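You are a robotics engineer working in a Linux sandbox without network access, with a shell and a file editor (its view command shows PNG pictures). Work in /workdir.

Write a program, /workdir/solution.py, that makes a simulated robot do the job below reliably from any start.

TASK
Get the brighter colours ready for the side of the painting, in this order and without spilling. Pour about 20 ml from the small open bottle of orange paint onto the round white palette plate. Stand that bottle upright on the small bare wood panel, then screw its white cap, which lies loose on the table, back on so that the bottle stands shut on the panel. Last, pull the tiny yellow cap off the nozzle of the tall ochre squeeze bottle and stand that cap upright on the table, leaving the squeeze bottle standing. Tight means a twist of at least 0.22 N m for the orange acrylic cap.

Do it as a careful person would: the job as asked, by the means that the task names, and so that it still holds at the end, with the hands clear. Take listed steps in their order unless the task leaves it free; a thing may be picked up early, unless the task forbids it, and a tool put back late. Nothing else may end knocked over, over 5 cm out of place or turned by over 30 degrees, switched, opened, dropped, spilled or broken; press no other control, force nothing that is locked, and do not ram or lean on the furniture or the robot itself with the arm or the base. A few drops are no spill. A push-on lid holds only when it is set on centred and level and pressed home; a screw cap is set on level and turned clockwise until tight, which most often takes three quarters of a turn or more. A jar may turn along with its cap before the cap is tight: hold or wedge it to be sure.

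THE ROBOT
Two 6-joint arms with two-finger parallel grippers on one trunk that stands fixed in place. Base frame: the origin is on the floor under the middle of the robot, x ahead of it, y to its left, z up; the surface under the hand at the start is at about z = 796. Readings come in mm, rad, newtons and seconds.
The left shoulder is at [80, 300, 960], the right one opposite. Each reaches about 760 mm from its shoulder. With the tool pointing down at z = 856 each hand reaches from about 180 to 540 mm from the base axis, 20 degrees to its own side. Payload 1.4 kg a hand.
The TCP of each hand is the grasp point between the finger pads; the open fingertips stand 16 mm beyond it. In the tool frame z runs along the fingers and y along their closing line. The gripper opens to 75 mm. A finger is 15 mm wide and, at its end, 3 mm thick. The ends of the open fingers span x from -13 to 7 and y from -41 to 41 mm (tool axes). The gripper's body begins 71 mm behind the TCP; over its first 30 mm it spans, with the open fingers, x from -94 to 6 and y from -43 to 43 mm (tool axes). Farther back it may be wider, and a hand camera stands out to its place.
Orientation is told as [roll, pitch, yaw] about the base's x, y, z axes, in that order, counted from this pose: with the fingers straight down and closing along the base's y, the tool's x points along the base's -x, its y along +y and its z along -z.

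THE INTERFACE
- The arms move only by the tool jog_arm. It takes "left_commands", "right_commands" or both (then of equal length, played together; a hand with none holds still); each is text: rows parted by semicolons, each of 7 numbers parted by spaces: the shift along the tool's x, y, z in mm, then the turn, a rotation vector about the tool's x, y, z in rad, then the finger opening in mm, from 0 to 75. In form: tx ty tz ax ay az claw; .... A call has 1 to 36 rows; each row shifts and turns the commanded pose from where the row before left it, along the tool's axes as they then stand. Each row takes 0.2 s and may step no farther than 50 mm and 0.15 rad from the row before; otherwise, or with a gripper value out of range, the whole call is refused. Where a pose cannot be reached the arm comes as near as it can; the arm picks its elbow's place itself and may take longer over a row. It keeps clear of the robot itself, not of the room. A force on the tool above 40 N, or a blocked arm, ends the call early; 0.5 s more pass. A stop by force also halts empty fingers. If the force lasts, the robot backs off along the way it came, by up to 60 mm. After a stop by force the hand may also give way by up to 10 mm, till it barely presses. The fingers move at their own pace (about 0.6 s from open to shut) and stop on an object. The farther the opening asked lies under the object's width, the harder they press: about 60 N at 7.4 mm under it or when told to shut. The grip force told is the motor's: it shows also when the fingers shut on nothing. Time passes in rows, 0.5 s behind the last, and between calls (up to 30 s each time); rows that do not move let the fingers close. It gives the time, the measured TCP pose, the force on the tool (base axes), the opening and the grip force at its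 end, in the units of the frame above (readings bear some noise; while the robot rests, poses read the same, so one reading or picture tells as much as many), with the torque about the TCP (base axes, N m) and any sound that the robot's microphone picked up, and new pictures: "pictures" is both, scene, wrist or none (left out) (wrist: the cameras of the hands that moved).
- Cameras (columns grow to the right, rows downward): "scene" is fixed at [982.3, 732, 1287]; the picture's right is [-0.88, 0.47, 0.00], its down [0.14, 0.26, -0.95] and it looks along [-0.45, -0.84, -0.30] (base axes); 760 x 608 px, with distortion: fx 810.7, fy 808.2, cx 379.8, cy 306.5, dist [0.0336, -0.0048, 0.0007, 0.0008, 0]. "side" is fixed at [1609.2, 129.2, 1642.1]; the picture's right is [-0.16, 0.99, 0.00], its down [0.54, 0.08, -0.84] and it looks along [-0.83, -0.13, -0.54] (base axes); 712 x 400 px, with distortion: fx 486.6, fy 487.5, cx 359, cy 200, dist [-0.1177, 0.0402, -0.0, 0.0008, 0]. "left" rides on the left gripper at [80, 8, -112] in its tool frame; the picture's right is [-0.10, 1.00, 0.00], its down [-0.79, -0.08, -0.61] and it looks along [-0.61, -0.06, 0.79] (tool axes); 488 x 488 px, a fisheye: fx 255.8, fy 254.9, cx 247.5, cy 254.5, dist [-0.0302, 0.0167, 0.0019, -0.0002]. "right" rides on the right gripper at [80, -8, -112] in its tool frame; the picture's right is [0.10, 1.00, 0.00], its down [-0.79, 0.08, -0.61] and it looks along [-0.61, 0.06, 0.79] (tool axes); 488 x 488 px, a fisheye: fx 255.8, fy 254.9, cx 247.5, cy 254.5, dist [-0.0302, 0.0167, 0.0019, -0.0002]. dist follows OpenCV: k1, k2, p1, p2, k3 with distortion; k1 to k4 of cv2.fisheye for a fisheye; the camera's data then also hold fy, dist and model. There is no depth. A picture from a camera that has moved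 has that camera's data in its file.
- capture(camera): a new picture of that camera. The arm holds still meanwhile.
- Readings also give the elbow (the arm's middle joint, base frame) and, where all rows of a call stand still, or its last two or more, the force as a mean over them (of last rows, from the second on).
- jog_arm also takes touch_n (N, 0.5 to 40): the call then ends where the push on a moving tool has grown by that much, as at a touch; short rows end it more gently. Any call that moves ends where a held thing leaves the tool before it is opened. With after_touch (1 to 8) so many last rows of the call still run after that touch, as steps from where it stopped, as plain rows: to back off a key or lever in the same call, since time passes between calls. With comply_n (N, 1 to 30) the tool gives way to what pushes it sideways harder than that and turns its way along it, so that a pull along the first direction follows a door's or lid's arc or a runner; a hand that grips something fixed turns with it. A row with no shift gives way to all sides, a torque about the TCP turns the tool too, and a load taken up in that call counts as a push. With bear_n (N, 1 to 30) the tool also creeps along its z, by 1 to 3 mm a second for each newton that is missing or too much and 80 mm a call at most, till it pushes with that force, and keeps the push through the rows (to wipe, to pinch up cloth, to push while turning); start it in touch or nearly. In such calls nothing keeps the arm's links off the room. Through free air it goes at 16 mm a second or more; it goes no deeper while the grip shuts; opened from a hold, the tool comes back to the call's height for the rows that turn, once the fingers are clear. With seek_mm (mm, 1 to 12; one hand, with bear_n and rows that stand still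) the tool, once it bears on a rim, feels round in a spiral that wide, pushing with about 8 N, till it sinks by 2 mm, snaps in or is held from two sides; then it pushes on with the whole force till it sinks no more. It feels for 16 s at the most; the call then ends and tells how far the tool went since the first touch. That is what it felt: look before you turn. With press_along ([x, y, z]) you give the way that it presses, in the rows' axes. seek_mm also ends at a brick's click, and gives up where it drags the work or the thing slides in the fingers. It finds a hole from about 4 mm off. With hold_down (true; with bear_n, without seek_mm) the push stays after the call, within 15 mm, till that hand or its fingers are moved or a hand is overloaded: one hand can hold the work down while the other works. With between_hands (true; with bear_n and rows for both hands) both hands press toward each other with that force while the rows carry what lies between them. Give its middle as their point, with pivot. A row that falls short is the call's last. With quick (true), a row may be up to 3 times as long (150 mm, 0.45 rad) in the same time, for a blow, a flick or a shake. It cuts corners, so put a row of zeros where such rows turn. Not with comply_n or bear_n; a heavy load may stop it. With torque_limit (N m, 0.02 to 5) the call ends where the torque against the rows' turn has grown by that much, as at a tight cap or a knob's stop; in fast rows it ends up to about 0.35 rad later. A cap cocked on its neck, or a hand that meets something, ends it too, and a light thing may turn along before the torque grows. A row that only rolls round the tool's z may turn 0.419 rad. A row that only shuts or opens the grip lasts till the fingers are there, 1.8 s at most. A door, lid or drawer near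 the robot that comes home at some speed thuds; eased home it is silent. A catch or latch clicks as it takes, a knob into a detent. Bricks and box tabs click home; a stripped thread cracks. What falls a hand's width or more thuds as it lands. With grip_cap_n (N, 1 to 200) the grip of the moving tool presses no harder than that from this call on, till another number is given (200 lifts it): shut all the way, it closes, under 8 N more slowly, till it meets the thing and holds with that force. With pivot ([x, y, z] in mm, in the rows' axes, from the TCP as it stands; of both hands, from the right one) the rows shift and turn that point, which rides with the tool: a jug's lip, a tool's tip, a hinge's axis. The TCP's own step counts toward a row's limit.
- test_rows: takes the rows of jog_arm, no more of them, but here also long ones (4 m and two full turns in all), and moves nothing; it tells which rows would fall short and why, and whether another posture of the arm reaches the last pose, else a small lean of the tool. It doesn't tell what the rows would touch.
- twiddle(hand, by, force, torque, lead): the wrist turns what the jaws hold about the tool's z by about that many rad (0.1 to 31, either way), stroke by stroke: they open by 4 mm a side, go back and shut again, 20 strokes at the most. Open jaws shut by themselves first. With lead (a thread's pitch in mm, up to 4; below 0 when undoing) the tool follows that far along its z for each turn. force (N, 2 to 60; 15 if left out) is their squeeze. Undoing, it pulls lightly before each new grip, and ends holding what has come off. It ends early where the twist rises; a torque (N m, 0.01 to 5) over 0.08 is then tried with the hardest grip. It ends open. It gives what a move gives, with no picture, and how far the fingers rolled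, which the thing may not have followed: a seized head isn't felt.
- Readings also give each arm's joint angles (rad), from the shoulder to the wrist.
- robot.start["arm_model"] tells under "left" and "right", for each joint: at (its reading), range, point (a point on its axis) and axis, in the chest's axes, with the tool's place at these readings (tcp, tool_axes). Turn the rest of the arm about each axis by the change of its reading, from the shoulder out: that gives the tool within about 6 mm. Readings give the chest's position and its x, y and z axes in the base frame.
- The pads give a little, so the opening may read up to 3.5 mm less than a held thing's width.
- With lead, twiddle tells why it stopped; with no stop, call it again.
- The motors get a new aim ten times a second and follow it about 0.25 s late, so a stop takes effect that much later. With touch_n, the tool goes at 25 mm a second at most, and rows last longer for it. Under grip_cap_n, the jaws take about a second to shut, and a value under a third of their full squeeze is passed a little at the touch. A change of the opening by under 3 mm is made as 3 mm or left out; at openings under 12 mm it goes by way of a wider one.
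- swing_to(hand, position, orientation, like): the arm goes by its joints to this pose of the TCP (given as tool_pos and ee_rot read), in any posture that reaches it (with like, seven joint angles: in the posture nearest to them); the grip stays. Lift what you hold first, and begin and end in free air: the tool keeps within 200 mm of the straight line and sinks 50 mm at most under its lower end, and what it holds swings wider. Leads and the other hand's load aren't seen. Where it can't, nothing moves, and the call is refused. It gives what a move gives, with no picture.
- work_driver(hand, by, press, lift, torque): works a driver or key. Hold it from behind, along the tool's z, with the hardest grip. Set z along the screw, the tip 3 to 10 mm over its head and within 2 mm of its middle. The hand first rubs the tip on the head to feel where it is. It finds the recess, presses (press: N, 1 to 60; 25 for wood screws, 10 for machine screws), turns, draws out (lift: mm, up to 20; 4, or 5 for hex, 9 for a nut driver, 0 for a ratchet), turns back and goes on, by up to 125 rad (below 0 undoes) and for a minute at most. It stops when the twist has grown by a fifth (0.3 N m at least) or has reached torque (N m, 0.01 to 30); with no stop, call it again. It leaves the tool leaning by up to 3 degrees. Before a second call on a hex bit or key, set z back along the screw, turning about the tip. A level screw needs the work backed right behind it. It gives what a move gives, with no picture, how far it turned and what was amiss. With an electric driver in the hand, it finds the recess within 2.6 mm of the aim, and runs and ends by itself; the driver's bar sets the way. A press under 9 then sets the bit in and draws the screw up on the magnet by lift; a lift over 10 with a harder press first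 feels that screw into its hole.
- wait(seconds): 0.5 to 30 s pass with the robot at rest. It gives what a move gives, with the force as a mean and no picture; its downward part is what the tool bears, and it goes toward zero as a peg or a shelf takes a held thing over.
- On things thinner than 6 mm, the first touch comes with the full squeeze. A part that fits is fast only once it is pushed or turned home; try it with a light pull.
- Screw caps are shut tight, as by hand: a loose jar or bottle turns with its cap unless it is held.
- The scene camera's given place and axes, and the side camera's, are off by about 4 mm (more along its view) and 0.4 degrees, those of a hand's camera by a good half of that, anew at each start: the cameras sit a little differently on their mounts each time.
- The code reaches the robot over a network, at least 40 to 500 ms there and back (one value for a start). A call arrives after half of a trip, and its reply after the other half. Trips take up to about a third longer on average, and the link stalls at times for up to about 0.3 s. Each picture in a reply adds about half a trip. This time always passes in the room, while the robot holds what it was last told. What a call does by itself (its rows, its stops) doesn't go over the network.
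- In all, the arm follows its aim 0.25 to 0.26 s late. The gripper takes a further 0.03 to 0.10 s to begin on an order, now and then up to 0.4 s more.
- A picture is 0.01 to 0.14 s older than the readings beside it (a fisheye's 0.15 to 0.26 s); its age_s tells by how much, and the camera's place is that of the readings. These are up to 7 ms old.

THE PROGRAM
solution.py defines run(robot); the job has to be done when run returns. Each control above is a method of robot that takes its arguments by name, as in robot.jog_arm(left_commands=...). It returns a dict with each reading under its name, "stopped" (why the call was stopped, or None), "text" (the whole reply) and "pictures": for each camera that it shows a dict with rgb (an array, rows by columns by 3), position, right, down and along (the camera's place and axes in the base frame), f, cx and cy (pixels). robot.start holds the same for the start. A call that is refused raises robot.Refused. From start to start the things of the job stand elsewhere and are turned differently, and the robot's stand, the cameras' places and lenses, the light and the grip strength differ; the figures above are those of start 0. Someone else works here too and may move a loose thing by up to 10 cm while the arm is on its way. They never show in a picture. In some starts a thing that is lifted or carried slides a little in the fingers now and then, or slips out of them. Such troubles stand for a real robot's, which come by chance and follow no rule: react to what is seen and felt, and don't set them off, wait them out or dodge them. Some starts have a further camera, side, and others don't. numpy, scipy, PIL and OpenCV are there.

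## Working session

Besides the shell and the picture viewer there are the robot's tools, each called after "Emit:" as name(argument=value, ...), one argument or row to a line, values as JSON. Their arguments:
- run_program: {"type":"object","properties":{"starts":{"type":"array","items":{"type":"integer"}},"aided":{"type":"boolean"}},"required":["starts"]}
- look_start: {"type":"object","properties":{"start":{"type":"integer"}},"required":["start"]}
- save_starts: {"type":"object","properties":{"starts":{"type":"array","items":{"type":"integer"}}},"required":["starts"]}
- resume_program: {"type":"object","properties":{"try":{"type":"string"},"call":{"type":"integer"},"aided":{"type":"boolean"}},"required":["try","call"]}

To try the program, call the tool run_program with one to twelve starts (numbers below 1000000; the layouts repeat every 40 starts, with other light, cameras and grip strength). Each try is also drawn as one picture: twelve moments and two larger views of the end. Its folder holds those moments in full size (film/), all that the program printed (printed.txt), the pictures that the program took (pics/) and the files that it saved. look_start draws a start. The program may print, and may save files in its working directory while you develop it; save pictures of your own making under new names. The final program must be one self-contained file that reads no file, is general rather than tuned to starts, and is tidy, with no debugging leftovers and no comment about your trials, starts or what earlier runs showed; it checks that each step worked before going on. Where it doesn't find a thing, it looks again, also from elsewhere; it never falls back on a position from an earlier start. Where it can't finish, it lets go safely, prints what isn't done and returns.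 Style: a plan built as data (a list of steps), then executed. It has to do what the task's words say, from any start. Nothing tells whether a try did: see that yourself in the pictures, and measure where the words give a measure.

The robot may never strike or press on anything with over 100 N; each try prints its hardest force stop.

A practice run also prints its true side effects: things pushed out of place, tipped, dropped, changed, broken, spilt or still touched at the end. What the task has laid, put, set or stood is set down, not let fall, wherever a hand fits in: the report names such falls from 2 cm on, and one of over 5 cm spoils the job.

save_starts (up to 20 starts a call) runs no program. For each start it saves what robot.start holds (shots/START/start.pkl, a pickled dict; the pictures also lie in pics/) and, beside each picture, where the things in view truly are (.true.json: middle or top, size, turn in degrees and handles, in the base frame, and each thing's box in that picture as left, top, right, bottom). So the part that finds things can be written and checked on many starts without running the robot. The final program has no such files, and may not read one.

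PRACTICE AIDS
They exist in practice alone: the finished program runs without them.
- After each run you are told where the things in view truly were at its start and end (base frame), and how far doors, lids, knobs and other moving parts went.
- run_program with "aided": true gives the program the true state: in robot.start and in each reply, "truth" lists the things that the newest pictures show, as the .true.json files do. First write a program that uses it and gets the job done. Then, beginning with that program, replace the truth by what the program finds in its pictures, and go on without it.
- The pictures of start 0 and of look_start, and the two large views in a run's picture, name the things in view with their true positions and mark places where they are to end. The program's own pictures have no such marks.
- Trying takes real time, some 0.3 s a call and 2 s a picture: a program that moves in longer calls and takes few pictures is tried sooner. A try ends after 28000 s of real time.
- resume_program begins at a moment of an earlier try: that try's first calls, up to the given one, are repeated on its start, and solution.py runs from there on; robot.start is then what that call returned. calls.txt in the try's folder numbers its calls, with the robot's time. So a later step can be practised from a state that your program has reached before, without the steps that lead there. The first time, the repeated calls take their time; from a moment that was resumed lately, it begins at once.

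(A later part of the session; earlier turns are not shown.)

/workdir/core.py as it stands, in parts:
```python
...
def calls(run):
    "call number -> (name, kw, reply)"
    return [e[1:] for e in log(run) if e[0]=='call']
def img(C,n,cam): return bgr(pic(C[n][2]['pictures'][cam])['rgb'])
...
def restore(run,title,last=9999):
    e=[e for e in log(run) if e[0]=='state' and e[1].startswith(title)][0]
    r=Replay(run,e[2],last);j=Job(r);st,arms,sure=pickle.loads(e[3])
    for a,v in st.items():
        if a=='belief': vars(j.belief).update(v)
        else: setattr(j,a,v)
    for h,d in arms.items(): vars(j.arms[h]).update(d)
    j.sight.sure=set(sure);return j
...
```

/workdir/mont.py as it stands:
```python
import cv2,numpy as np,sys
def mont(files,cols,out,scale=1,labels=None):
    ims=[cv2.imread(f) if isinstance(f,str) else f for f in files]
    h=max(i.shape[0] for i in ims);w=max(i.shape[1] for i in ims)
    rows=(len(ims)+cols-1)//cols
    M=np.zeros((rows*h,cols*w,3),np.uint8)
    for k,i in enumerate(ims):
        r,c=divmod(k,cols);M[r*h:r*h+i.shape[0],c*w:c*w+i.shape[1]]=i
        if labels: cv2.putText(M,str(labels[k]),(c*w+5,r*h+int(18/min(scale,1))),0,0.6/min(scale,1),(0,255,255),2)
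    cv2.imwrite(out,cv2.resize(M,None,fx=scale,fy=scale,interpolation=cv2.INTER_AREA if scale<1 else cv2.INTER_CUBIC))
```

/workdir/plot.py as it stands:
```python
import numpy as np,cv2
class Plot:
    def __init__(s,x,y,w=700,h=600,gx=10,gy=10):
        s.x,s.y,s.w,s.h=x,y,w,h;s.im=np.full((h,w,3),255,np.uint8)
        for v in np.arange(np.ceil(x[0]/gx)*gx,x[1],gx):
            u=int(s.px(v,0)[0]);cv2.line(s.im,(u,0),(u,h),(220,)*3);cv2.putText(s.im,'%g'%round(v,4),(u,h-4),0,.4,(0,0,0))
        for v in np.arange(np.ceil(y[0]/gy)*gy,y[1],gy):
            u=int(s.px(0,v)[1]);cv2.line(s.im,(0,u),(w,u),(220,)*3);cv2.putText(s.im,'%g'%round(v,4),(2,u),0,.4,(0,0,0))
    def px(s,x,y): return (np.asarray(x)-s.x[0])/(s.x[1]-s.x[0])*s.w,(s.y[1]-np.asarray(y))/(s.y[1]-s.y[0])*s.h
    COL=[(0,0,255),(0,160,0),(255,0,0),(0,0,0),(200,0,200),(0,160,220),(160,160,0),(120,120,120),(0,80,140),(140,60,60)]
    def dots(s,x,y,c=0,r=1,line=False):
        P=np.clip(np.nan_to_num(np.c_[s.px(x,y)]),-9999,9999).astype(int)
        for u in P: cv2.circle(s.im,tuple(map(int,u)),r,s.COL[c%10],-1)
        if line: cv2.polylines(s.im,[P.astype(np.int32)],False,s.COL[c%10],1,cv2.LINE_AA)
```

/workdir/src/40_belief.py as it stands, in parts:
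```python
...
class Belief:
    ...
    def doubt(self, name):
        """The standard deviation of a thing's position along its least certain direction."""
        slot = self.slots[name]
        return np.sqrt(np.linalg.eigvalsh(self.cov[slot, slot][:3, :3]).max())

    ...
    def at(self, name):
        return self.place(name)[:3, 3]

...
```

Emit:
run_program(
  starts=[218,220,223,224,226,228,229,231,234,235,239,202],
)

```text
start 218: the program ran to its end; ended at 351 s after 199 calls; force stops 0; side effects: none; picture: runs/024_start218/film.png
truly, at the start (base frame, mm): orange acrylic bottle middle [520.0, -20.0, 871.0], turned -90.0 degrees; palette plate middle [800.0, -152.0, 816.0], turned -90.0 degrees; bare wood panel middle [473.0, -186.0, 804.0], turned 5.0 degrees; yellow paint squeeze bottle middle [573.0, -352.0, 903.0], turned -174.0 degrees; orange acrylic cap middle [500.0, -310.0, 808.0], turned -90.0 degrees; green flat brush middle [452.0, 407.0, 810.0], turned 28.0 degrees; nozzle cap middle [573.0, -352.0, 1005.0], turned -174.0 degrees; taped painting middle [670.0, 208.0, 802.0], turned -92.0 degrees; paper towel roll middle [691.0, -363.0, 939.0], turned -90.0 degrees; roll's loose sheet middle [689.0, -398.0, 940.0], its own corners [[732.0, -357.0, 801.0], [636.0, -388.0, 800.0], [627.0, -379.0, 1076.0], [726.0, -346.0, 1078.0]], 7% lying open; black pencil middle [605.0, 538.0, 804.0], turned 4.0 degrees; red tube plug middle [546.0, 596.0, 810.0], turned 12.0 degrees; gesso jar lid middle [488.0, 638.0, 829.0], turned -90.0 degrees; gesso jar middle [488.0, 638.0, 816.0], turned -90.0 degrees; clear brush guard middle [617.0, 582.0, 806.0], turned 13.0 degrees; brown pointed brush middle [623.0, 614.0,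 808.0], turned -168.0 degrees
truly, at the end (base frame, mm): orange acrylic bottle middle [478.0, -184.0, 875.0], turned -95.0 degrees; palette plate middle [800.0, -152.0, 816.0], turned -90.0 degrees; bare wood panel middle [474.0, -186.0, 804.0], turned 5.0 degrees; yellow paint squeeze bottle middle [572.0, -352.0, 903.0], turned -173.0 degrees; orange acrylic cap middle [478.0, -184.0, 937.0], turned 94.0 degrees; green flat brush middle [452.0, 407.0, 810.0], turned 28.0 degrees; nozzle cap middle [477.0, -311.0, 805.0], turned -163.0 degrees; taped painting middle [670.0, 208.0, 802.0], turned -92.0 degrees; paper towel roll middle [691.0, -363.0, 939.0], turned -90.0 degrees; roll's loose sheet middle [689.0, -398.0, 940.0], its own corners [[732.0, -357.0, 801.0], [636.0, -388.0, 800.0], [627.0, -379.0, 1076.0], [726.0, -346.0, 1078.0]], 7% lying open; black pencil middle [605.0, 538.0, 804.0], turned 4.0 degrees; red tube plug middle [546.0, 596.0, 810.0], turned 12.0 degrees; gesso jar lid middle [488.0, 638.0, 829.0], turned -90.0 degrees; gesso jar middle [488.0, 638.0, 816.0], turned -90.0 degrees; clear brush guard middle [617.0, 582.0, 806.0], turned 13.0 degrees; brown pointed brush middle [623.0, 614.0, 808.0], turned -168.0 degrees
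truly, parts that move: pail's wire loop turns from 0 (shut) to 85 (open) degrees: -0 at the start, -0 to -0 on the way, -0 at the end
About 18 ml of paint lie on the plate.
The white cap is tight: it stood a twist of 0.76 N m.
All done.

start 220: the program ran to its end; ended at 401 s after 226 calls; force stops 0; side effects: none; picture: runs/024_start220/film.png
truly, at the start (base frame, mm): orange acrylic bottle middle [415.0, -23.0, 871.0], turned -53.0 degrees; palette plate middle [800.0, -202.0, 816.0], turned -90.0 degrees; bare wood panel middle [490.0, -235.0, 804.0], turned 0.0 degrees; yellow paint squeeze bottle middle [574.0, -417.0, 903.0], turned 114.0 degrees; green flat brush middle [452.0, 357.0, 810.0], turned 28.0 degrees; orange acrylic cap middle [500.0, -360.0, 808.0], turned -90.0 degrees; nozzle cap middle [574.0, -417.0, 1005.0], turned 114.0 degrees; black pencil middle [605.0, 488.0, 804.0], turned 4.0 degrees; red tube plug middle [546.0, 546.0, 810.0], turned 12.0 degrees; gesso jar lid middle [488.0, 588.0, 829.0], turned -90.0 degrees; gesso jar middle [488.0, 588.0, 816.0], turned -90.0 degrees; taped painting middle [670.0, 158.0, 802.0], turned -92.0 degrees; paper towel roll middle [691.0, -413.0, 939.0], turned -90.0 degrees; clear brush guard middle [617.0, 532.0, 806.0], turned 13.0 degrees; roll's loose sheet middle [689.0, -448.0, 940.0], its own corners [[732.0, -407.0, 801.0], [636.0, -438.0, 800.0], [627.0, -429.0, 1076.0], [726.0, -396.0, 1078.0]], 7% lying open; brown pointed brush middle [623.0, 564.0, 808.0], turned -168.0 degrees
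truly, at the end (base frame, mm): orange acrylic bottle middle [473.0, -221.0, 875.0], turned -86.0 degrees; palette plate middle [800.0, -202.0, 816.0], turned -90.0 degrees; bare wood panel middle [491.0, -235.0, 804.0], turned 0.0 degrees; yellow paint squeeze bottle middle [574.0, -417.0, 903.0], turned 114.0 degrees; orange acrylic cap middle [473.0, -221.0, 937.0], turned 108.0 degrees; green flat brush middle [452.0, 357.0, 810.0], turned 28.0 degrees; nozzle cap middle [503.0, -361.0, 805.0], turned 105.0 degrees; black pencil middle [605.0, 488.0, 804.0], turned 4.0 degrees; red tube plug middle [546.0, 546.0, 810.0], turned 12.0 degrees; gesso jar lid middle [488.0, 588.0, 829.0], turned -90.0 degrees; gesso jar middle [488.0, 588.0, 816.0], turned -90.0 degrees; taped painting middle [670.0, 158.0, 802.0], turned -92.0 degrees; paper towel roll middle [691.0, -413.0, 939.0], turned -90.0 degrees; clear brush guard middle [617.0, 532.0, 806.0], turned 13.0 degrees; roll's loose sheet middle [689.0, -448.0, 940.0], its own corners [[732.0, -407.0, 801.0], [636.0, -438.0, 800.0], [627.0, -429.0, 1076.0], [726.0, -396.0, 1078.0]], 7% lying open; brown pointed brush middle [623.0, 564.0, 808.0], turned -168.0 degrees
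truly, parts that move: pail's wire loop turns from 0 (shut) to 85 (open) degrees: -0 at the start, -0 to -0 on the way, -0 at the end
About 19 ml of paint lie on the plate.
The white cap is tight: it stood a twist of 0.59 N m.
All done.

start 223: the program ran to its end; ended at 406 s after 230 calls; force stops 0; side effects: none; picture: runs/024_start223/film.png
truly, at the start (base frame, mm): orange acrylic bottle middle [401.0, -36.0, 871.0], turned -76.0 degrees; palette plate middle [800.0, -152.0, 816.0], turned -90.0 degrees; bare wood panel middle [490.0, -185.0, 804.0], turned 0.0 degrees; yellow paint squeeze bottle middle [575.0, -368.0, 903.0], turned -94.0 degrees; orange acrylic cap middle [500.0, -310.0, 808.0], turned -90.0 degrees; green flat brush middle [452.0, 407.0, 810.0], turned 28.0 degrees; nozzle cap middle [575.0, -368.0, 1005.0], turned -94.0 degrees; taped painting middle [670.0, 208.0, 802.0], turned -92.0 degrees; paper towel roll middle [691.0, -363.0, 939.0], turned -90.0 degrees; roll's loose sheet middle [689.0, -398.0, 940.0], its own corners [[732.0, -357.0, 801.0], [636.0, -388.0, 800.0], [627.0, -379.0, 1076.0], [726.0, -346.0, 1078.0]], 7% lying open; black pencil middle [605.0, 538.0, 804.0], turned 4.0 degrees; red tube plug middle [546.0, 596.0, 810.0], turned 12.0 degrees; gesso jar lid middle [488.0, 638.0, 829.0], turned -90.0 degrees; gesso jar middle [488.0, 638.0, 816.0], turned -90.0 degrees; clear brush guard middle [617.0, 582.0, 806.0], turned 13.0 degrees; brown pointed brush middle [623.0, 614.0, 808.0], turned -168.0 degrees
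truly, at the end (base frame, mm): orange acrylic bottle middle [495.0, -185.0, 875.0], turned 164.0 degrees; palette plate middle [800.0, -153.0, 816.0], turned -90.0 degrees; bare wood panel middle [490.0, -185.0, 804.0], turned 0.0 degrees; yellow paint squeeze bottle middle [574.0, -368.0, 903.0], turned -94.0 degrees; orange acrylic cap middle [495.0, -185.0, 937.0], turned 82.0 degrees; green flat brush middle [452.0, 407.0, 810.0], turned 28.0 degrees; nozzle cap middle [499.0, -309.0, 805.0], turned -113.0 degrees; taped painting middle [670.0, 208.0, 802.0], turned -92.0 degrees; paper towel roll middle [691.0, -363.0, 939.0], turned -90.0 degrees; roll's loose sheet middle [689.0, -398.0, 940.0], its own corners [[732.0, -357.0, 801.0], [636.0, -388.0, 800.0], [627.0, -379.0, 1076.0], [726.0, -346.0, 1078.0]], 7% lying open; black pencil middle [605.0, 538.0, 804.0], turned 4.0 degrees; red tube plug middle [546.0, 596.0, 810.0], turned 12.0 degrees; gesso jar lid middle [488.0, 638.0, 829.0], turned -90.0 degrees; gesso jar middle [488.0, 638.0, 816.0], turned -90.0 degrees; clear brush guard middle [617.0, 582.0, 806.0], turned 13.0 degrees; brown pointed brush middle [623.0, 614.0, 808.0], turned -168.0 degrees
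truly, parts that move: pail's wire loop turns from 0 (shut) to 85 (open) degrees: -0 at the start, -0 to -0 on the way, -0 at the end
  (call 22) Could not take the orange bottle: the right arm was stopped: stopped in row 5 (right hand): the held thing left the tool; the commanded pose is now the measured one.
About 20 ml of paint lie on the plate.
The white cap is tight: it stood a twist of 0.65 N m.
All done.

start 224: the program ran to its end; ended at 411 s after 253 calls; force stops 0; side effects: ochre bottle tipped; ochre bottle was pushed out of place; picture: runs/024_start224/film.png
truly, at the start (base frame, mm): orange acrylic bottle middle [730.0, -95.0, 871.0], turned 59.0 degrees; palette plate middle [598.0, -500.0, 816.0], turned -180.0 degrees; bare wood panel middle [550.0, -218.0, 804.0], turned 13.0 degrees; yellow paint squeeze bottle middle [488.0, -355.0, 903.0], turned 180.0 degrees; orange acrylic cap middle [440.0, -200.0, 808.0], turned -180.0 degrees; paper towel roll middle [387.0, -391.0, 939.0], turned 180.0 degrees; roll's loose sheet middle [351.0, -389.0, 940.0], its own corners [[393.0, -432.0, 801.0], [362.0, -336.0, 800.0], [367.0, -326.0, 1076.0], [404.0, -426.0, 1078.0]], 7% lying open; nozzle cap middle [488.0, -355.0, 1005.0], turned 180.0 degrees; black flat brush middle [349.0, -522.0, 902.0], turned -3.0 degrees; wide wash brush middle [345.0, -545.0, 901.0], turned -10.0 degrees; water pail middle [402.0, -550.0, 856.0], turned 180.0 degrees
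truly, at the end (base frame, mm): orange acrylic bottle middle [554.0, -198.0, 875.0], turned -7.0 degrees; palette plate middle [598.0, -500.0, 816.0], turned -180.0 degrees; bare wood panel middle [550.0, -218.0, 804.0], turned 13.0 degrees; yellow paint squeeze bottle middle [376.0, -293.0, 831.0], turned -118.0 degrees; orange acrylic cap middle [554.0, -198.0, 937.0], turned -80.0 degrees; paper towel roll middle [387.0, -391.0, 939.0], turned 180.0 degrees; nozzle cap middle [287.0, -245.0, 831.0], turned -118.0 degrees; roll's loose sheet middle [352.0, -389.0, 940.0], its own corners [[393.0, -432.0, 801.0], [362.0, -336.0, 800.0], [373.0, -328.0, 1075.0], [404.0, -426.0, 1078.0]], 7% lying open; black flat brush middle [349.0, -522.0, 902.0], turned -3.0 degrees
truly, parts that move: teal spray bottle trigger turns from 0 (shut) to 18 (open) degrees: -0 at the start, -0 to -0 on the way, -0 at the end
About 19 ml of paint lie on the plate.
The white cap is tight: it stood a twist of 0.60 N m.
  (call 204) Could not pull the yellow cap off: the squeeze was not found.
  (call 213) Could not pull the yellow cap off: the squeeze was not found.
  (call 222) Could not pull the yellow cap off: the squeeze was not found.
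  (call 231) Could not pull the yellow cap off: the squeeze was not found.
  (call 240) Could not pull the yellow cap off: the squeeze was not found.
  (call 249) Could not pull the yellow cap off: the squeeze was not found.
Not done: pull the yellow cap off; stand the yellow cap on the table; take the hands away.

start 226: the program ran to its end; ended at 363 s after 206 calls; force stops 0; side effects: none; picture: runs/024_start226/film.png
truly, at the start (base frame, mm): orange acrylic bottle middle [369.0, -42.0, 871.0], turned -40.0 degrees; palette plate middle [750.0, -152.0, 816.0], turned -90.0 degrees; bare wood panel middle [451.0, -186.0, 804.0], turned 175.0 degrees; yellow paint squeeze bottle middle [580.0, -275.0, 903.0], turned -179.0 degrees; orange acrylic cap middle [450.0, -310.0, 808.0], turned -90.0 degrees; green flat brush middle [402.0, 407.0, 810.0], turned 28.0 degrees; nozzle cap middle [580.0, -275.0, 1005.0], turned -179.0 degrees; taped painting middle [620.0, 208.0, 802.0], turned -92.0 degrees; paper towel roll middle [641.0, -363.0, 939.0], turned -90.0 degrees; roll's loose sheet middle [639.0, -398.0, 940.0], its own corners [[682.0, -357.0, 801.0], [586.0, -388.0, 800.0], [577.0, -379.0, 1076.0], [676.0, -346.0, 1078.0]], 7% lying open; black pencil middle [555.0, 538.0, 804.0], turned 4.0 degrees; red tube plug middle [496.0, 596.0, 810.0], turned 12.0 degrees; clear brush guard middle [567.0, 582.0, 806.0], turned 13.0 degrees; gesso jar lid middle [438.0, 638.0, 829.0], turned -90.0 degrees; gesso jar middle [438.0, 638.0, 816.0], turned -90.0 degrees; brown pointed brush middle [573.0, 614.0, 808.0], turned -168.0 degrees
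truly, at the end (base frame, mm): orange acrylic bottle middle [456.0, -181.0, 875.0], turned -73.0 degrees; palette plate middle [750.0, -152.0, 816.0], turned -90.0 degrees; bare wood panel middle [452.0, -186.0, 804.0], turned 175.0 degrees; yellow paint squeeze bottle middle [580.0, -275.0, 903.0], turned -179.0 degrees; orange acrylic cap middle [456.0, -181.0, 937.0], turned 28.0 degrees; green flat brush middle [402.0, 407.0, 810.0], turned 28.0 degrees; nozzle cap middle [446.0, -314.0, 805.0], turned -114.0 degrees; taped painting middle [620.0, 208.0, 802.0], turned -92.0 degrees; paper towel roll middle [641.0, -363.0, 939.0], turned -90.0 degrees; roll's loose sheet middle [639.0, -398.0, 940.0], its own corners [[682.0, -357.0, 801.0], [586.0, -388.0, 800.0], [577.0, -379.0, 1076.0], [676.0, -346.0, 1078.0]], 7% lying open; black pencil middle [555.0, 538.0, 804.0], turned 4.0 degrees; red tube plug middle [496.0, 596.0, 810.0], turned 12.0 degrees; clear brush guard middle [567.0, 582.0, 806.0], turned 13.0 degrees; gesso jar lid middle [438.0, 638.0, 829.0], turned -90.0 degrees; gesso jar middle [438.0, 638.0, 816.0], turned -90.0 degrees; brown pointed brush middle [573.0, 614.0, 808.0], turned -168.0 degrees
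truly, parts that move: pail's wire loop turns from 0 (shut) to 85 (open) degrees: -0 at the start, -0 to -0 on the way, -0 at the end; teal spray bottle trigger turns from 0 (shut) to 18 (open) degrees: -0 at the start, -0 to -0 on the way, -0 at the end
About 21 ml of paint lie on the plate.
The white cap is tight: it stood a twist of 0.67 N m.
All done.

start 228: the program ran to its end; ended at 333 s after 158 calls; force stops 0; side effects: none; picture: runs/024_start228/film.png
truly, at the start (base frame, mm): orange acrylic bottle middle [470.0, -20.0, 871.0], turned -90.0 degrees; palette plate middle [750.0, -152.0, 816.0], turned -90.0 degrees; bare wood panel middle [459.0, -217.0, 804.0], turned 91.0 degrees; yellow paint squeeze bottle middle [539.0, -337.0, 903.0], turned -84.0 degrees; orange acrylic cap middle [450.0, -310.0, 808.0], turned -90.0 degrees; green flat brush middle [402.0, 407.0, 810.0], turned 28.0 degrees; nozzle cap middle [539.0, -337.0, 1005.0], turned -84.0 degrees; taped painting middle [620.0, 208.0, 802.0], turned -92.0 degrees; paper towel roll middle [641.0, -363.0, 939.0], turned -90.0 degrees; roll's loose sheet middle [639.0, -398.0, 940.0], its own corners [[682.0, -357.0, 801.0], [586.0, -388.0, 800.0], [577.0, -379.0, 1076.0], [676.0, -346.0, 1078.0]], 7% lying open; black pencil middle [555.0, 538.0, 804.0], turned 4.0 degrees; red tube plug middle [496.0, 596.0, 810.0], turned 12.0 degrees; clear brush guard middle [567.0, 582.0, 806.0], turned 13.0 degrees; gesso jar lid middle [438.0, 638.0, 829.0], turned -90.0 degrees; gesso jar middle [438.0, 638.0, 816.0], turned -90.0 degrees; brown pointed brush middle [573.0, 614.0, 808.0], turned -168.0 degrees
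truly, at the end (base frame, mm): orange acrylic bottle middle [460.0, -219.0, 875.0], turned 155.0 degrees; palette plate middle [750.0, -152.0, 816.0], turned -90.0 degrees; bare wood panel middle [459.0, -217.0, 804.0], turned 91.0 degrees; yellow paint squeeze bottle middle [539.0, -337.0, 903.0], turned -84.0 degrees; orange acrylic cap middle [460.0, -219.0, 937.0], turned 44.0 degrees; nozzle cap middle [539.0, -337.0, 1005.0], turned -84.0 degrees; green flat brush middle [402.0, 407.0, 810.0], turned 28.0 degrees; paper towel roll middle [641.0, -363.0, 939.0], turned -90.0 degrees; taped painting middle [620.0, 208.0, 802.0], turned -92.0 degrees; roll's loose sheet middle [639.0, -398.0, 940.0], its own corners [[682.0, -357.0, 801.0], [586.0, -388.0, 800.0], [577.0, -379.0, 1076.0], [676.0, -346.0, 1078.0]], 7% lying open; black pencil middle [555.0, 538.0, 804.0], turned 4.0 degrees; clear brush guard middle [567.0, 582.0, 806.0], turned 13.0 degrees; brown pointed brush middle [573.0, 614.0, 808.0], turned -168.0 degrees; clear brush tube middle [571.0, 613.0, 810.0], turned 12.0 degrees; black flat brush middle [772.0, -401.0, 902.0], turned 87.0 degrees; wide wash brush middle [795.0, -405.0, 901.0], turned 80.0 degrees
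truly, parts that move: pail's wire loop turns from 0 (shut) to 85 (open) degrees: -0 at the start, -0 to -0 on the way, -0 at the end; teal spray bottle trigger turns from 0 (shut) to 18 (open) degrees: -0 at the start, -0 to -0 on the way, -0 at the end
About 20 ml of paint lie on the plate.
The white cap is tight: it stood a twist of 0.65 N m.
  (call 149) Could not pull the yellow cap off: there is no room to reach the tip.
  (call 150) Could not pull the yellow cap off: there is no room to reach the tip.
  (call 151) Could not pull the yellow cap off: there is no room to reach the tip.
  (call 152) Could not pull the yellow cap off: there is no room to reach the tip.
  (call 153) Could not pull the yellow cap off: there is no room to reach the tip.
  (call 154) Could not pull the yellow cap off: there is no room to reach the tip.
Not done: pull the yellow cap off; stand the yellow cap on the table; take the hands away.

start 229: the program ran to its end; ended at 404 s after 231 calls; force stops 0; side effects: none; picture: runs/024_start229/film.png
truly, at the start (base frame, mm): orange acrylic bottle middle [520.0, -70.0, 871.0], turned -90.0 degrees; palette plate middle [800.0, -202.0, 816.0], turned -90.0 degrees; bare wood panel middle [490.0, -235.0, 804.0], turned 0.0 degrees; yellow paint squeeze bottle middle [614.0, -259.0, 903.0], turned -108.0 degrees; green flat brush middle [452.0, 357.0, 810.0], turned 28.0 degrees; orange acrylic cap middle [500.0, -360.0, 808.0], turned -90.0 degrees; nozzle cap middle [614.0, -259.0, 1005.0], turned -108.0 degrees; black pencil middle [605.0, 488.0, 804.0], turned 4.0 degrees; red tube plug middle [546.0, 546.0, 810.0], turned 12.0 degrees; gesso jar lid middle [488.0, 588.0, 829.0], turned -90.0 degrees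; gesso jar middle [488.0, 588.0, 816.0], turned -90.0 degrees; taped painting middle [670.0, 158.0, 802.0], turned -92.0 degrees; paper towel roll middle [691.0, -413.0, 939.0], turned -90.0 degrees; clear brush guard middle [617.0, 532.0, 806.0], turned 13.0 degrees; roll's loose sheet middle [689.0, -448.0, 940.0], its own corners [[732.0, -407.0, 801.0], [636.0, -438.0, 800.0], [627.0, -429.0, 1076.0], [726.0, -396.0, 1078.0]], 7% lying open; brown pointed brush middle [623.0, 564.0, 808.0], turned -168.0 degrees
truly, at the end (base frame, mm): orange acrylic bottle middle [476.0, -215.0, 875.0], turned -87.0 degrees; palette plate middle [800.0, -202.0, 816.0], turned -90.0 degrees; bare wood panel middle [491.0, -235.0, 804.0], turned 0.0 degrees; yellow paint squeeze bottle middle [613.0, -259.0, 903.0], turned -108.0 degrees; green flat brush middle [452.0, 357.0, 810.0], turned 28.0 degrees; orange acrylic cap middle [476.0, -215.0, 937.0], turned 18.0 degrees; black pencil middle [605.0, 488.0, 804.0], turned 4.0 degrees; nozzle cap middle [513.0, -355.0, 805.0], turned -76.0 degrees; red tube plug middle [546.0, 546.0, 810.0], turned 12.0 degrees; gesso jar lid middle [488.0, 588.0, 829.0], turned -90.0 degrees; taped painting middle [670.0, 158.0, 802.0], turned -92.0 degrees; gesso jar middle [488.0, 588.0, 816.0], turned -90.0 degrees; clear brush guard middle [617.0, 532.0, 806.0], turned 13.0 degrees; paper towel roll middle [691.0, -413.0, 939.0], turned -90.0 degrees; brown pointed brush middle [623.0, 564.0, 808.0], turned -168.0 degrees; clear brush tube middle [621.0, 563.0, 810.0], turned 12.0 degrees
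truly, parts that move: pail's wire loop turns from 0 (shut) to 85 (open) degrees: -0 at the start, -0 to -0 on the way, -0 at the end
  (call 19) Could not take the orange bottle: the right arm was stopped: stopped in row 7 (right hand): the held thing left the tool; the commanded pose is now the measured one.
  (call 30) Could not take the orange bottle: the right arm was stopped: stopped in row 7 (right hand): the held thing left the tool; the commanded pose is now the measured one.
About 21 ml of paint lie on the plate.
The white cap is tight: it stood a twist of 0.65 N m.
All done.

start 231: the program ran to its end; ended at 320 s after 191 calls; force stops 0; side effects: none; picture: runs/024_start231/film.png
truly, at the start (base frame, mm): orange acrylic bottle middle [520.0, -20.0, 871.0], turned -90.0 degrees; palette plate middle [800.0, -152.0, 816.0], turned -90.0 degrees; bare wood panel middle [515.0, -203.0, 804.0], turned -76.0 degrees; yellow paint squeeze bottle middle [575.0, -344.0, 903.0], turned -58.0 degrees; orange acrylic cap middle [500.0, -310.0, 808.0], turned -90.0 degrees; green flat brush middle [452.0, 407.0, 810.0], turned 28.0 degrees; nozzle cap middle [575.0, -344.0, 1005.0], turned -58.0 degrees; taped painting middle [670.0, 208.0, 802.0], turned -92.0 degrees; paper towel roll middle [691.0, -363.0, 939.0], turned -90.0 degrees; roll's loose sheet middle [689.0, -398.0, 940.0], its own corners [[732.0, -357.0, 801.0], [636.0, -388.0, 800.0], [627.0, -379.0, 1076.0], [726.0, -346.0, 1078.0]], 7% lying open; black pencil middle [605.0, 538.0, 804.0], turned 4.0 degrees; red tube plug middle [546.0, 596.0, 810.0], turned 12.0 degrees; gesso jar lid middle [488.0, 638.0, 829.0], turned -90.0 degrees; gesso jar middle [488.0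, 638.0, 816.0], turned -90.0 degrees; clear brush guard middle [617.0, 582.0, 806.0], turned 13.0 degrees; brown pointed brush middle [623.0, 614.0, 808.0], turned -168.0 degrees
truly, at the end (base frame, mm): orange acrylic bottle middle [515.0, -196.0, 875.0], turned -176.0 degrees; palette plate middle [800.0, -152.0, 816.0], turned -90.0 degrees; bare wood panel middle [516.0, -203.0, 804.0], turned -76.0 degrees; yellow paint squeeze bottle middle [575.0, -344.0, 903.0], turned -58.0 degrees; orange acrylic cap middle [515.0, -196.0, 937.0], turned 80.0 degrees; green flat brush middle [452.0, 407.0, 810.0], turned 28.0 degrees; nozzle cap middle [486.0, -312.0, 805.0], turned -48.0 degrees; taped painting middle [670.0, 208.0, 802.0], turned -92.0 degrees; paper towel roll middle [691.0, -363.0, 939.0], turned -90.0 degrees; roll's loose sheet middle [689.0, -398.0, 940.0], its own corners [[732.0, -357.0, 801.0], [636.0, -388.0, 800.0], [627.0, -379.0, 1076.0], [726.0, -346.0, 1078.0]], 7% lying open; black pencil middle [605.0, 538.0, 804.0], turned 4.0 degrees; red tube plug middle [546.0, 596.0, 810.0], turned 12.0 degrees; clear brush guard middle [617.0, 582.0, 806.0], turned 13.0 degrees; brown pointed brush middle [623.0, 614.0, 808.0], turned -168.0 degrees; clear brush tube middle [621.0, 613.0, 810.0], turned 12.0 degrees; pink eraser middle [575.0, 654.0, 806.0], turned -76.0 degrees
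truly, parts that move: pail's wire loop turns from 0 (shut) to 85 (open) degrees: -0 at the start, -0 to -0 on the way, -0 at the end
About 21 ml of paint lie on the plate.
The white cap is tight: it stood a twist of 0.64 N m.
All done.

start 234: the program ran to its end; ended at 351 s after 204 calls; force stops 0; side effects: none; picture: runs/024_start234/film.png
truly, at the start (base frame, mm): orange acrylic bottle middle [470.0, -70.0, 871.0], turned -90.0 degrees; palette plate middle [750.0, -202.0, 816.0], turned -90.0 degrees; bare wood panel middle [467.0, -235.0, 804.0], turned 101.0 degrees; yellow paint squeeze bottle middle [605.0, -312.0, 903.0], turned -90.0 degrees; green flat brush middle [402.0, 357.0, 810.0], turned 28.0 degrees; orange acrylic cap middle [450.0, -360.0, 808.0], turned -90.0 degrees; nozzle cap middle [605.0, -312.0, 1005.0], turned -90.0 degrees; black pencil middle [555.0, 488.0, 804.0], turned 4.0 degrees; taped painting middle [620.0, 158.0, 802.0], turned -92.0 degrees; red tube plug middle [496.0, 546.0, 810.0], turned 12.0 degrees; paper towel roll middle [641.0, -413.0, 939.0], turned -90.0 degrees; roll's loose sheet middle [639.0, -448.0, 940.0], its own corners [[682.0, -407.0, 801.0], [586.0, -438.0, 800.0], [577.0, -429.0, 1076.0], [676.0, -396.0, 1078.0]], 7% lying open; gesso jar lid middle [438.0, 588.0, 829.0], turned -90.0 degrees; clear brush guard middle [567.0, 532.0, 806.0], turned 13.0 degrees; gesso jar middle [438.0, 588.0, 816.0], turned -90.0 degrees; brown pointed brush middle [573.0, 564.0, 808.0], turned -168.0 degrees
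truly, at the end (base frame, mm): orange acrylic bottle middle [470.0, -225.0, 875.0], turned -117.0 degrees; palette plate middle [750.0, -202.0, 816.0], turned -90.0 degrees; bare wood panel middle [468.0, -235.0, 804.0], turned 101.0 degrees; yellow paint squeeze bottle middle [604.0, -313.0, 903.0], turned -90.0 degrees; orange acrylic cap middle [470.0, -225.0, 937.0], turned 4.0 degrees; green flat brush middle [402.0, 357.0, 810.0], turned 28.0 degrees; taped painting middle [620.0, 158.0, 802.0], turned -92.0 degrees; nozzle cap middle [445.0, -364.0, 805.0], turned -23.0 degrees; black pencil middle [555.0, 488.0, 804.0], turned 4.0 degrees; paper towel roll middle [641.0, -413.0, 939.0], turned -90.0 degrees; red tube plug middle [496.0, 546.0, 810.0], turned 12.0 degrees; roll's loose sheet middle [639.0, -448.0, 940.0], its own corners [[682.0, -407.0, 801.0], [586.0, -438.0, 800.0], [577.0, -429.0, 1076.0], [676.0, -396.0, 1078.0]], 7% lying open; clear brush guard middle [567.0, 532.0, 806.0], turned 13.0 degrees; gesso jar lid middle [438.0, 588.0, 829.0], turned -90.0 degrees; gesso jar middle [438.0, 588.0, 816.0], turned -90.0 degrees; brown pointed brush middle [573.0, 564.0, 808.0], turned -168.0 degrees
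truly, parts that move: pail's wire loop turns from 0 (shut) to 85 (open) degrees: -0 at the start, -0 to -0 on the way, -0 at the end
About 18 ml of paint lie on the plate.
The white cap is tight: it stood a twist of 0.60 N m.
All done.

start 235: the program ran to its end; ended at 334 s after 195 calls; force stops 0; side effects: none; picture: runs/024_start235/film.png
truly, at the start (base frame, mm): orange acrylic bottle middle [368.0, -34.0, 871.0], turned -44.0 degrees; palette plate middle [750.0, -202.0, 816.0], turned -90.0 degrees; bare wood panel middle [436.0, -246.0, 804.0], turned 79.0 degrees; yellow paint squeeze bottle middle [575.0, -257.0, 903.0], turned 76.0 degrees; green flat brush middle [402.0, 357.0, 810.0], turned 28.0 degrees; orange acrylic cap middle [450.0, -360.0, 808.0], turned -90.0 degrees; nozzle cap middle [575.0, -257.0, 1005.0], turned 76.0 degrees; black pencil middle [555.0, 488.0, 804.0], turned 4.0 degrees; paper towel roll middle [641.0, -413.0, 939.0], turned -90.0 degrees; red tube plug middle [496.0, 546.0, 810.0], turned 12.0 degrees; taped painting middle [620.0, 158.0, 802.0], turned -92.0 degrees; roll's loose sheet middle [639.0, -448.0, 940.0], its own corners [[682.0, -407.0, 801.0], [586.0, -438.0, 800.0], [577.0, -429.0, 1076.0], [676.0, -396.0, 1078.0]], 7% lying open; gesso jar lid middle [438.0, 588.0, 829.0], turned -90.0 degrees; clear brush guard middle [567.0, 532.0, 806.0], turned 13.0 degrees; gesso jar middle [438.0, 588.0, 816.0], turned -90.0 degrees; brown pointed brush middle [573.0, 564.0, 808.0], turned -168.0 degrees
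truly, at the end (base frame, mm): orange acrylic bottle middle [429.0, -251.0, 875.0], turned -179.0 degrees; palette plate middle [750.0, -202.0, 816.0], turned -90.0 degrees; bare wood panel middle [436.0, -246.0, 804.0], turned 79.0 degrees; yellow paint squeeze bottle middle [575.0, -256.0, 903.0], turned 77.0 degrees; orange acrylic cap middle [429.0, -251.0, 937.0], turned -1.0 degrees; green flat brush middle [402.0, 357.0, 810.0], turned 28.0 degrees; nozzle cap middle [453.0, -360.0, 805.0], turned 133.0 degrees; black pencil middle [555.0, 488.0, 804.0], turned 4.0 degrees; taped painting middle [620.0, 158.0, 802.0], turned -92.0 degrees; red tube plug middle [496.0, 546.0, 810.0], turned 12.0 degrees; paper towel roll middle [641.0, -413.0, 939.0], turned -90.0 degrees; gesso jar lid middle [438.0, 588.0, 829.0], turned -90.0 degrees; clear brush guard middle [567.0, 532.0, 806.0], turned 13.0 degrees; roll's loose sheet middle [639.0, -448.0, 940.0], its own corners [[682.0, -407.0, 801.0], [586.0, -438.0, 800.0], [577.0, -429.0, 1076.0], [676.0, -396.0, 1078.0]], 7% lying open; gesso jar middle [438.0, 588.0, 816.0], turned -90.0 degrees; brown pointed brush middle [573.0, 564.0, 808.0], turned -168.0 degrees
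truly, parts that move: pail's wire loop turns from 0 (shut) to 85 (open) degrees: -0 at the start, -0 to -0 on the way, -0 at the end
About 20 ml of paint lie on the plate.
The white cap is tight: it stood a twist of 0.66 N m.
All done.

start 239: the program ran to its end; ended at 365 s after 185 calls; force stops 0; side effects: none; picture: runs/024_start239/film.png
truly, at the start (base frame, mm): orange acrylic bottle middle [394.0, -63.0, 871.0], turned -176.0 degrees; palette plate middle [800.0, -202.0, 816.0], turned -90.0 degrees; bare wood panel middle [490.0, -235.0, 804.0], turned 0.0 degrees; yellow paint squeeze bottle middle [609.0, -253.0, 903.0], turned -83.0 degrees; green flat brush middle [452.0, 357.0, 810.0], turned 28.0 degrees; orange acrylic cap middle [500.0, -360.0, 808.0], turned -90.0 degrees; nozzle cap middle [609.0, -253.0, 1005.0], turned -83.0 degrees; black pencil middle [605.0, 488.0, 804.0], turned 4.0 degrees; red tube plug middle [546.0, 546.0, 810.0], turned 12.0 degrees; gesso jar lid middle [488.0, 588.0, 829.0], turned -90.0 degrees; gesso jar middle [488.0, 588.0, 816.0], turned -90.0 degrees; taped painting middle [670.0, 158.0, 802.0], turned -92.0 degrees; paper towel roll middle [691.0, -413.0, 939.0], turned -90.0 degrees; clear brush guard middle [617.0, 532.0, 806.0], turned 13.0 degrees; roll's loose sheet middle [689.0, -448.0, 940.0], its own corners [[732.0, -407.0, 801.0], [636.0, -438.0, 800.0], [627.0, -429.0, 1076.0], [726.0, -396.0, 1078.0]], 7% lying open; brown pointed brush middle [623.0, 564.0, 808.0], turned -168.0 degrees
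truly, at the end (base frame, mm): orange acrylic bottle middle [482.0, -216.0, 875.0], turned 148.0 degrees; palette plate middle [800.0, -202.0, 816.0], turned -90.0 degrees; bare wood panel middle [491.0, -235.0, 804.0], turned 0.0 degrees; yellow paint squeeze bottle middle [608.0, -253.0, 903.0], turned -83.0 degrees; orange acrylic cap middle [482.0, -216.0, 937.0], turned 18.0 degrees; green flat brush middle [452.0, 357.0, 810.0], turned 28.0 degrees; nozzle cap middle [501.0, -361.0, 805.0], turned -53.0 degrees; black pencil middle [605.0, 488.0, 804.0], turned 4.0 degrees; red tube plug middle [546.0, 546.0, 810.0], turned 12.0 degrees; gesso jar lid middle [488.0, 588.0, 829.0], turned -90.0 degrees; taped painting middle [670.0, 158.0, 802.0], turned -92.0 degrees; gesso jar middle [488.0, 588.0, 816.0], turned -90.0 degrees; clear brush guard middle [617.0, 532.0, 806.0], turned 13.0 degrees; paper towel roll middle [691.0, -413.0, 939.0], turned -90.0 degrees; roll's loose sheet middle [689.0, -448.0, 940.0], its own corners [[732.0, -407.0, 801.0], [636.0, -438.0, 800.0], [627.0, -429.0, 1076.0], [726.0, -396.0, 1078.0]], 7% lying open; brown pointed brush middle [623.0, 564.0, 808.0], turned -168.0 degrees
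truly, parts that move: pail's wire loop turns from 0 (shut) to 85 (open) degrees: -0 at the start, -0 to -0 on the way, -0 at the end
About 22 ml of paint lie on the plate.
The white cap is tight: it stood a twist of 0.57 N m.
All done.

start 202: the program ran to its end; ended at 314 s after 188 calls; force stops 0; side effects: ochre bottle/cap tipped; picture: runs/024_start202/film.png
truly, at the start (base frame, mm): orange acrylic bottle middle [470.0, -70.0, 871.0], turned -90.0 degrees; palette plate middle [750.0, -202.0, 816.0], turned -90.0 degrees; bare wood panel middle [440.0, -235.0, 804.0], turned 0.0 degrees; yellow paint squeeze bottle middle [571.0, -282.0, 903.0], turned -3.0 degrees; green flat brush middle [402.0, 357.0, 810.0], turned 28.0 degrees; orange acrylic cap middle [450.0, -360.0, 808.0], turned -90.0 degrees; nozzle cap middle [571.0, -282.0, 1005.0], turned -3.0 degrees; black pencil middle [555.0, 488.0, 804.0], turned 4.0 degrees; red tube plug middle [496.0, 546.0, 810.0], turned 12.0 degrees; paper towel roll middle [641.0, -413.0, 939.0], turned -90.0 degrees; taped painting middle [620.0, 158.0, 802.0], turned -92.0 degrees; roll's loose sheet middle [639.0, -448.0, 940.0], its own corners [[682.0, -407.0, 801.0], [586.0, -438.0, 800.0], [577.0, -429.0, 1076.0], [676.0, -396.0, 1078.0]], 7% lying open; gesso jar lid middle [438.0, 588.0, 829.0], turned -90.0 degrees; clear brush guard middle [567.0, 532.0, 806.0], turned 13.0 degrees; gesso jar middle [438.0, 588.0, 816.0], turned -90.0 degrees; brown pointed brush middle [573.0, 564.0, 808.0], turned -168.0 degrees
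truly, at the end (base frame, mm): orange acrylic bottle middle [433.0, -226.0, 875.0], turned -99.0 degrees; palette plate middle [750.0, -202.0, 816.0], turned -90.0 degrees; bare wood panel middle [440.0, -235.0, 804.0], turned 0.0 degrees; yellow paint squeeze bottle middle [571.0, -283.0, 903.0], turned -3.0 degrees; orange acrylic cap middle [433.0, -226.0, 937.0], turned 9.0 degrees; green flat brush middle [402.0, 357.0, 810.0], turned 28.0 degrees; nozzle cap middle [450.0, -352.0, 805.0], turned 178.0 degrees; black pencil middle [555.0, 488.0, 804.0], turned 4.0 degrees; taped painting middle [620.0, 158.0, 802.0], turned -92.0 degrees; paper towel roll middle [641.0, -413.0, 939.0], turned -90.0 degrees; red tube plug middle [496.0, 546.0, 810.0], turned 12.0 degrees; gesso jar lid middle [438.0, 588.0, 829.0], turned -90.0 degrees; roll's loose sheet middle [639.0, -448.0, 940.0], its own corners [[682.0, -407.0, 801.0], [586.0, -438.0, 800.0], [577.0, -429.0, 1076.0], [676.0, -396.0, 1078.0]], 7% lying open; clear brush guard middle [567.0, 532.0, 806.0], turned 13.0 degrees; gesso jar middle [438.0, 588.0, 816.0], turned -90.0 degrees; brown pointed brush middle [573.0, 564.0, 808.0], turned -168.0 degrees
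truly, parts that move: pail's wire loop turns from 0 (shut) to 85 (open) degrees: -0 at the start, -0 to -0 on the way, -0 at the end
About 18 ml of paint lie on the plate.
The white cap is tight: it stood a twist of 0.66 N m.
All done.
```

```bash
cd /workdir; python3 sm.py 024; cat > t34.py <<'E'
from core import *
j=restore('024_start228','pull the');b=j.belief
for n in b.base: print(n,b.at(n).round(),round(b.doubt(n),1),n in j.sight.sure)
E
python3 t34.py; awk '/^== find/,/^== take the or/' runs/024_start228/trace.txt | grep -E 'roll|pail' | cut -c1-200|sed 's/np.float64//g'
```

```text
start202 sv4 R:rol,rol,rol,rol | tb5 | po23 R:pla N:pla [0.4 4.3 7.7 11.6 15.8 18.4 @85.6] | sb7 N:pan | hb7 | tc12 | seat7 taps0 | scr37 str6 Mz[0.1,0.0,0.1,0.1,-0.1,0.5,0.7] | lg3 | pt6 | st8 | w2
start218 sv4 R:rol,rol,rol | tb6 | po22 [1.9 3.8 7.0 10.4 14.4 17.8 18.4 @84.4] | sb7 N:pan,pan | hb5 | tc8 | seat16 taps1 | scr39 str6 Mz[0.3,0.4,0.5,0.5,0.4,0.6,0.8] | lg3 | pt9 N:squ | st9 | w2
start220 sv4 | tb7 | po22 N:pla [0.9 3.3 5.7 8.8 12.9 16.5 18.6 @85.1] | sb7 N:pan | hb5 | tc6 | seat29 taps5 | scr41 str7 Mz[0.1,0.1,0.1,0.2,-0.1,0.3,0.7] | lg3 | pt15 N:squ | st10 | w2
start223 sv4 R:rol,rol,rol,rol,rol,rol | tb9 P:bot STOP FAILED | tb6 | po20 N:pla [2.2 4.3 7.1 10.0 13.8 18.0 19.6 @81.9] | sb7 N:pan | hb7 | tc18 N:cap,cap | seat13 taps1 | scr42 str7 Mz[0.1,0.1,0.1,0.2,-0.0,0.4,0.7] | lg3 | pt6 N:squ | st9 | w2
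start224 sv4 R:rol | tb5 | po24 N:pla [0.8 4.3 8.2 12.0 15.6 18.5 19.3 @86.5] | sb8 N:pan | hb5 | tc8 | seat14 taps1 | scr65 str10 Mz[0.3,0.3,0.6,0.7,0.4,0.6,0.7] | lg3 | pt3 N:squ,squ,squ,squ FAILED | pt3 N:squ,squ,squ FAILED | pt3 N:squ,squ,squ FAILED | pt3 N:squ,squ,squ FAILED | pt3 N:squ,squ,squ FAILED | pt5 N:squ,squ,squ FAILED
start226 sv4 R:rol | tb5 | po21 N:pla [0.5 3.5 6.8 10.4 14.5 18.0 20.6 @83.3] | sb7 N:pan | hb8 | tc10 | seat18 taps2 | scr38 str6 Mz[0.1,0.1,0.3,0.3,-0.1,0.5,0.8] | lg3 | pt9 | st10 | w2
start228 sv4 R:rol | tb5 | po25 N:pla [2.2 4.8 8.6 13.1 17.1 19.9 @87.1] | sb8 N:pan | hb7 | tc6 | seat8 taps0 | scr31 str5 Mz[0.1,0.1,0.1,0.0,0.4,0.6,0.7] | lg3 | pt0 FAILED | pt0 FAILED | pt0 FAILED | pt0 FAILED | pt0 FAILED | pt2 FAILED
start229 sv4 R:rol,rol,rol,rol,rol,rol | tb7 P:bot STOP FAILED | tb7 P:bot STOP FAILED | tb5 | po28 [2.2 4.7 8.3 12.2 15.5 18.8 21.1 @88.3] | sb7 N:pan | hb13 | tc6 | seat10 taps0 | scr46 str8 Mz[0.1,0.1,0.4,0.4,0.0,0.4,0.8] | lg3 | pt6 | st9 | w2
start231 sv4 R:rol,rol,rol | tb5 | po24 N:pla [2.7 6.0 9.9 13.4 17.4 20.6 @87.0] | sb7 N:pan | hb5 | tc5 | seat8 taps0 | scr45 str8 Mz[0.1,0.1,0.1,0.1,0.0,0.5,0.8] | lg3 | pt7 N:squ | st9 | w2
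start234 sv4 | tb5 | po20 N:pla [0.3 1.9 5.1 8.7 12.5 16.1 18.3 @81.6] | sb7 N:pan | hb7 | tc8 | seat13 R:cap taps1 | scr44 str8 Mz[0.1,0.1,0.3,0.4,-0.1,0.5,0.7] | lg3 | pt10 | st11 | w2
start235 sv4 | tb5 | po21 N:pla [3.7 7.9 12.2 16.4 19.8 @84.9] | sb7 N:pan | hb5 | tc10 | seat10 taps0 | scr35 str6 Mz[0.1,0.1,0.1,0.1,-0.0,0.6,0.8] | lg3 | pt15 | st9 | w2
start239 sv4 | tb5 | po21 N:pla [1.1 3.4 5.6 8.4 11.6 15.5 19.3 21.9 @82.9] | sb6 N:pan | hb5 | tc5 | seat6 taps0 | scr47 str8 Mz[0.1,0.1,0.4,0.3,-0.0,0.4,0.7] | lg3 | pt6 | st9 | w2
bottle [ 446. -221.  877.] 1.6 True
squeeze [ 524. -340.  906.] 1.7 True
plate [ 736. -155.  823.] 1.8 True
panel [ 443. -220.  805.] 1.6 True
pail [ 784. -355.  856.] 2.0 True
roll [ 560. -361.  943.] 4.1 True
cap [ 445. -221.  939.] 2.2 True
   put pail [ 786.3 -357.3  856. ] {}
   notice #0 scene pail no [((0.5), [786.0, -357.0])]
   put roll [ 549.9 -382.9  939.5] {}
   notice #0 scene roll no [((0.1), [550.0, -383.0])]
   put pail [ 788.7 -357.9  856. ] {}
   fuse #0 side pail share 0.80 n 82 [-13.1 -29.2 -29.7  -4.9   3.2   3.8] 
   put roll [ 633.4 -372.7  939.5] {}
   notice #0 side roll no [((0.74), [635.0, -375.0]), ((0.52), [622.0, -393.0]), ((0.33), [587.0, -440.0]), ((0.23), [522.0, -509.0])]
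   notice #0 right pail no []
   put roll [ 633.4 -372.7  939.5] {}
   notice #0 right roll no [((0.13), [357.0, -295.0]), ((0.1), [276.0, -334.0]), ((0.02), [356.0, -352.0])]
   fuse #4 right pail share 0.77 n 44 [-1.1 -3.7  6.   0.7 -0.4 -0. ] 
   put roll [ 597.3 -375.9  939.5] {}
   fuse #4 right roll share 0.81 n 43 [-45.8  18.4  14.2  -1.9  -0.1   1.2] 
   fuse #7 right pail share 0.83 n 77 [11.6 -4.7 -3.6  0.3 -3.7 -0.9] 
   fuse #7 right roll share 0.96 n 49 [ 92.  -28.   -3.3  -0.8   0.9  -0. ] REJECTED
   notice #7 right roll no [((0.34), [669.0, -398.0]), ((0.26), [636.0, -371.0])]
   notice #10 right pail no []
   notice #10 right roll no []
```

```bash
cd /workdir && awk '/^== stand the yellow/,/^== take the hands/' runs/024_start202/trace.txt | grep -v ' room ' | sed -E 's/cmd-q.*gap/gap/' | cut -c1-170; python3 - <<'E'
from core import *
C=calls('024_start202');N=[n for n in range(len(C)) if 'right' in C[n][2].get('pictures',{})][-6:];print(N)
ims=[cv2.resize(img(C,n,'right')[130:290,160:320],(480,480),interpolation=cv2.INTER_CUBIC) for n in N]
cv2.imwrite('v/a.png',np.vstack([np.hstack(ims[:3]),np.hstack(ims[3:])]))
E
```

```text
== stand the yellow cap on the table call 172
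   fuse #173 scene bottle share 0.78 n 101 [ 9.6  8.1  7.4  2.  -3.4  0. ] 
   fuse #173 scene squeeze share 0.95 n 139 [ 0.6  0.4  0.2 -1.8  1.2 -0.2] 
   route [[526.0, -310.0, 1047.0], [455.0, -361.0, 863.0]]
 #174 r t 297.3 tcp [ 453.2 -360.8  860. ] gap 8.8 F [-2.4, 2.5, 0.7] M [-0.06, -0.01, -0.05]   off [ 1.4 -0.5  3.4  0.7 -0.8  0.7]
 #175 r t 298.6 tcp [ 454.7 -361.6  862.3] gap 8.8 F [-3.7, 2.7, 0.5] M [-0.09, -0.02, -0.01]   off [-0.1  0.3  1.1  0.2 -0.6  0.3]
 #177 r t 300.6 tcp [ 454.4 -362.4  824.5] gap 8.8 F [0.6, 0.3, 1.1] M [-0.01, 0.1, -0.01]   off [ 0.2  1.1  0.9  0.2 -0.3  0.3]
 #179 r t 302.3 tcp [ 454.9 -361.5  821.2] gap 8.8 F [-1.2, 0.1, 2.2] M [-0.02, 0.09, -0.03]   off [-0.3  0.2  0.2 -0.2 -0.3  0.2]
 #180 r t 303.9 tcp [ 454.  -361.   816.5] gap 8.8 F [-0.5, -0.8, 6.1] M [-0.11, 0.14, -0.01]   off [ 0.6 -0.2 -6.2 -0.6 -0.2  0.1]
 #181 r t 305.3 tcp [ 454.3 -360.5  816.9] gap 8.8 F [-1.0, 0.0, -0.5] M [0.0, -0.01, -0.01]   off [ 0.3 -0.8 -1.9 -0.5 -0.3  0.2]
 #182 r t 307.1 tcp [ 455.2 -361.4  817.2] gap 31.9 F [0.7, -1.3, -0.7] M [-0.01, 0.05, -0.01] {'grip_cap_n': 20} 
   put tip [ 457.1 -357.2  805.4] {}
 #183 r t 308.6 tcp [ 454.7 -361.2  836.3] gap 31.9 F [0.9, 0.6, -1.9] M [0.0, -0.02, 0.0]   off [-0.1 -0.1  3.7 -0.6 -0.5  0.2]
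   fuse #184 right tip share 0.90 n 57 [ 34.5  67.4 -28.8  -0.2   3.4  -0. ] 
-- err  | 20s l[0.4 0.6 0.  0.1 0.6 2.7] r[ 0.2 -0.4  0.1 -1.6  0.2  0.8]
== take the hands away call 184
[171, 172, 176, 178, 184, 188]
```

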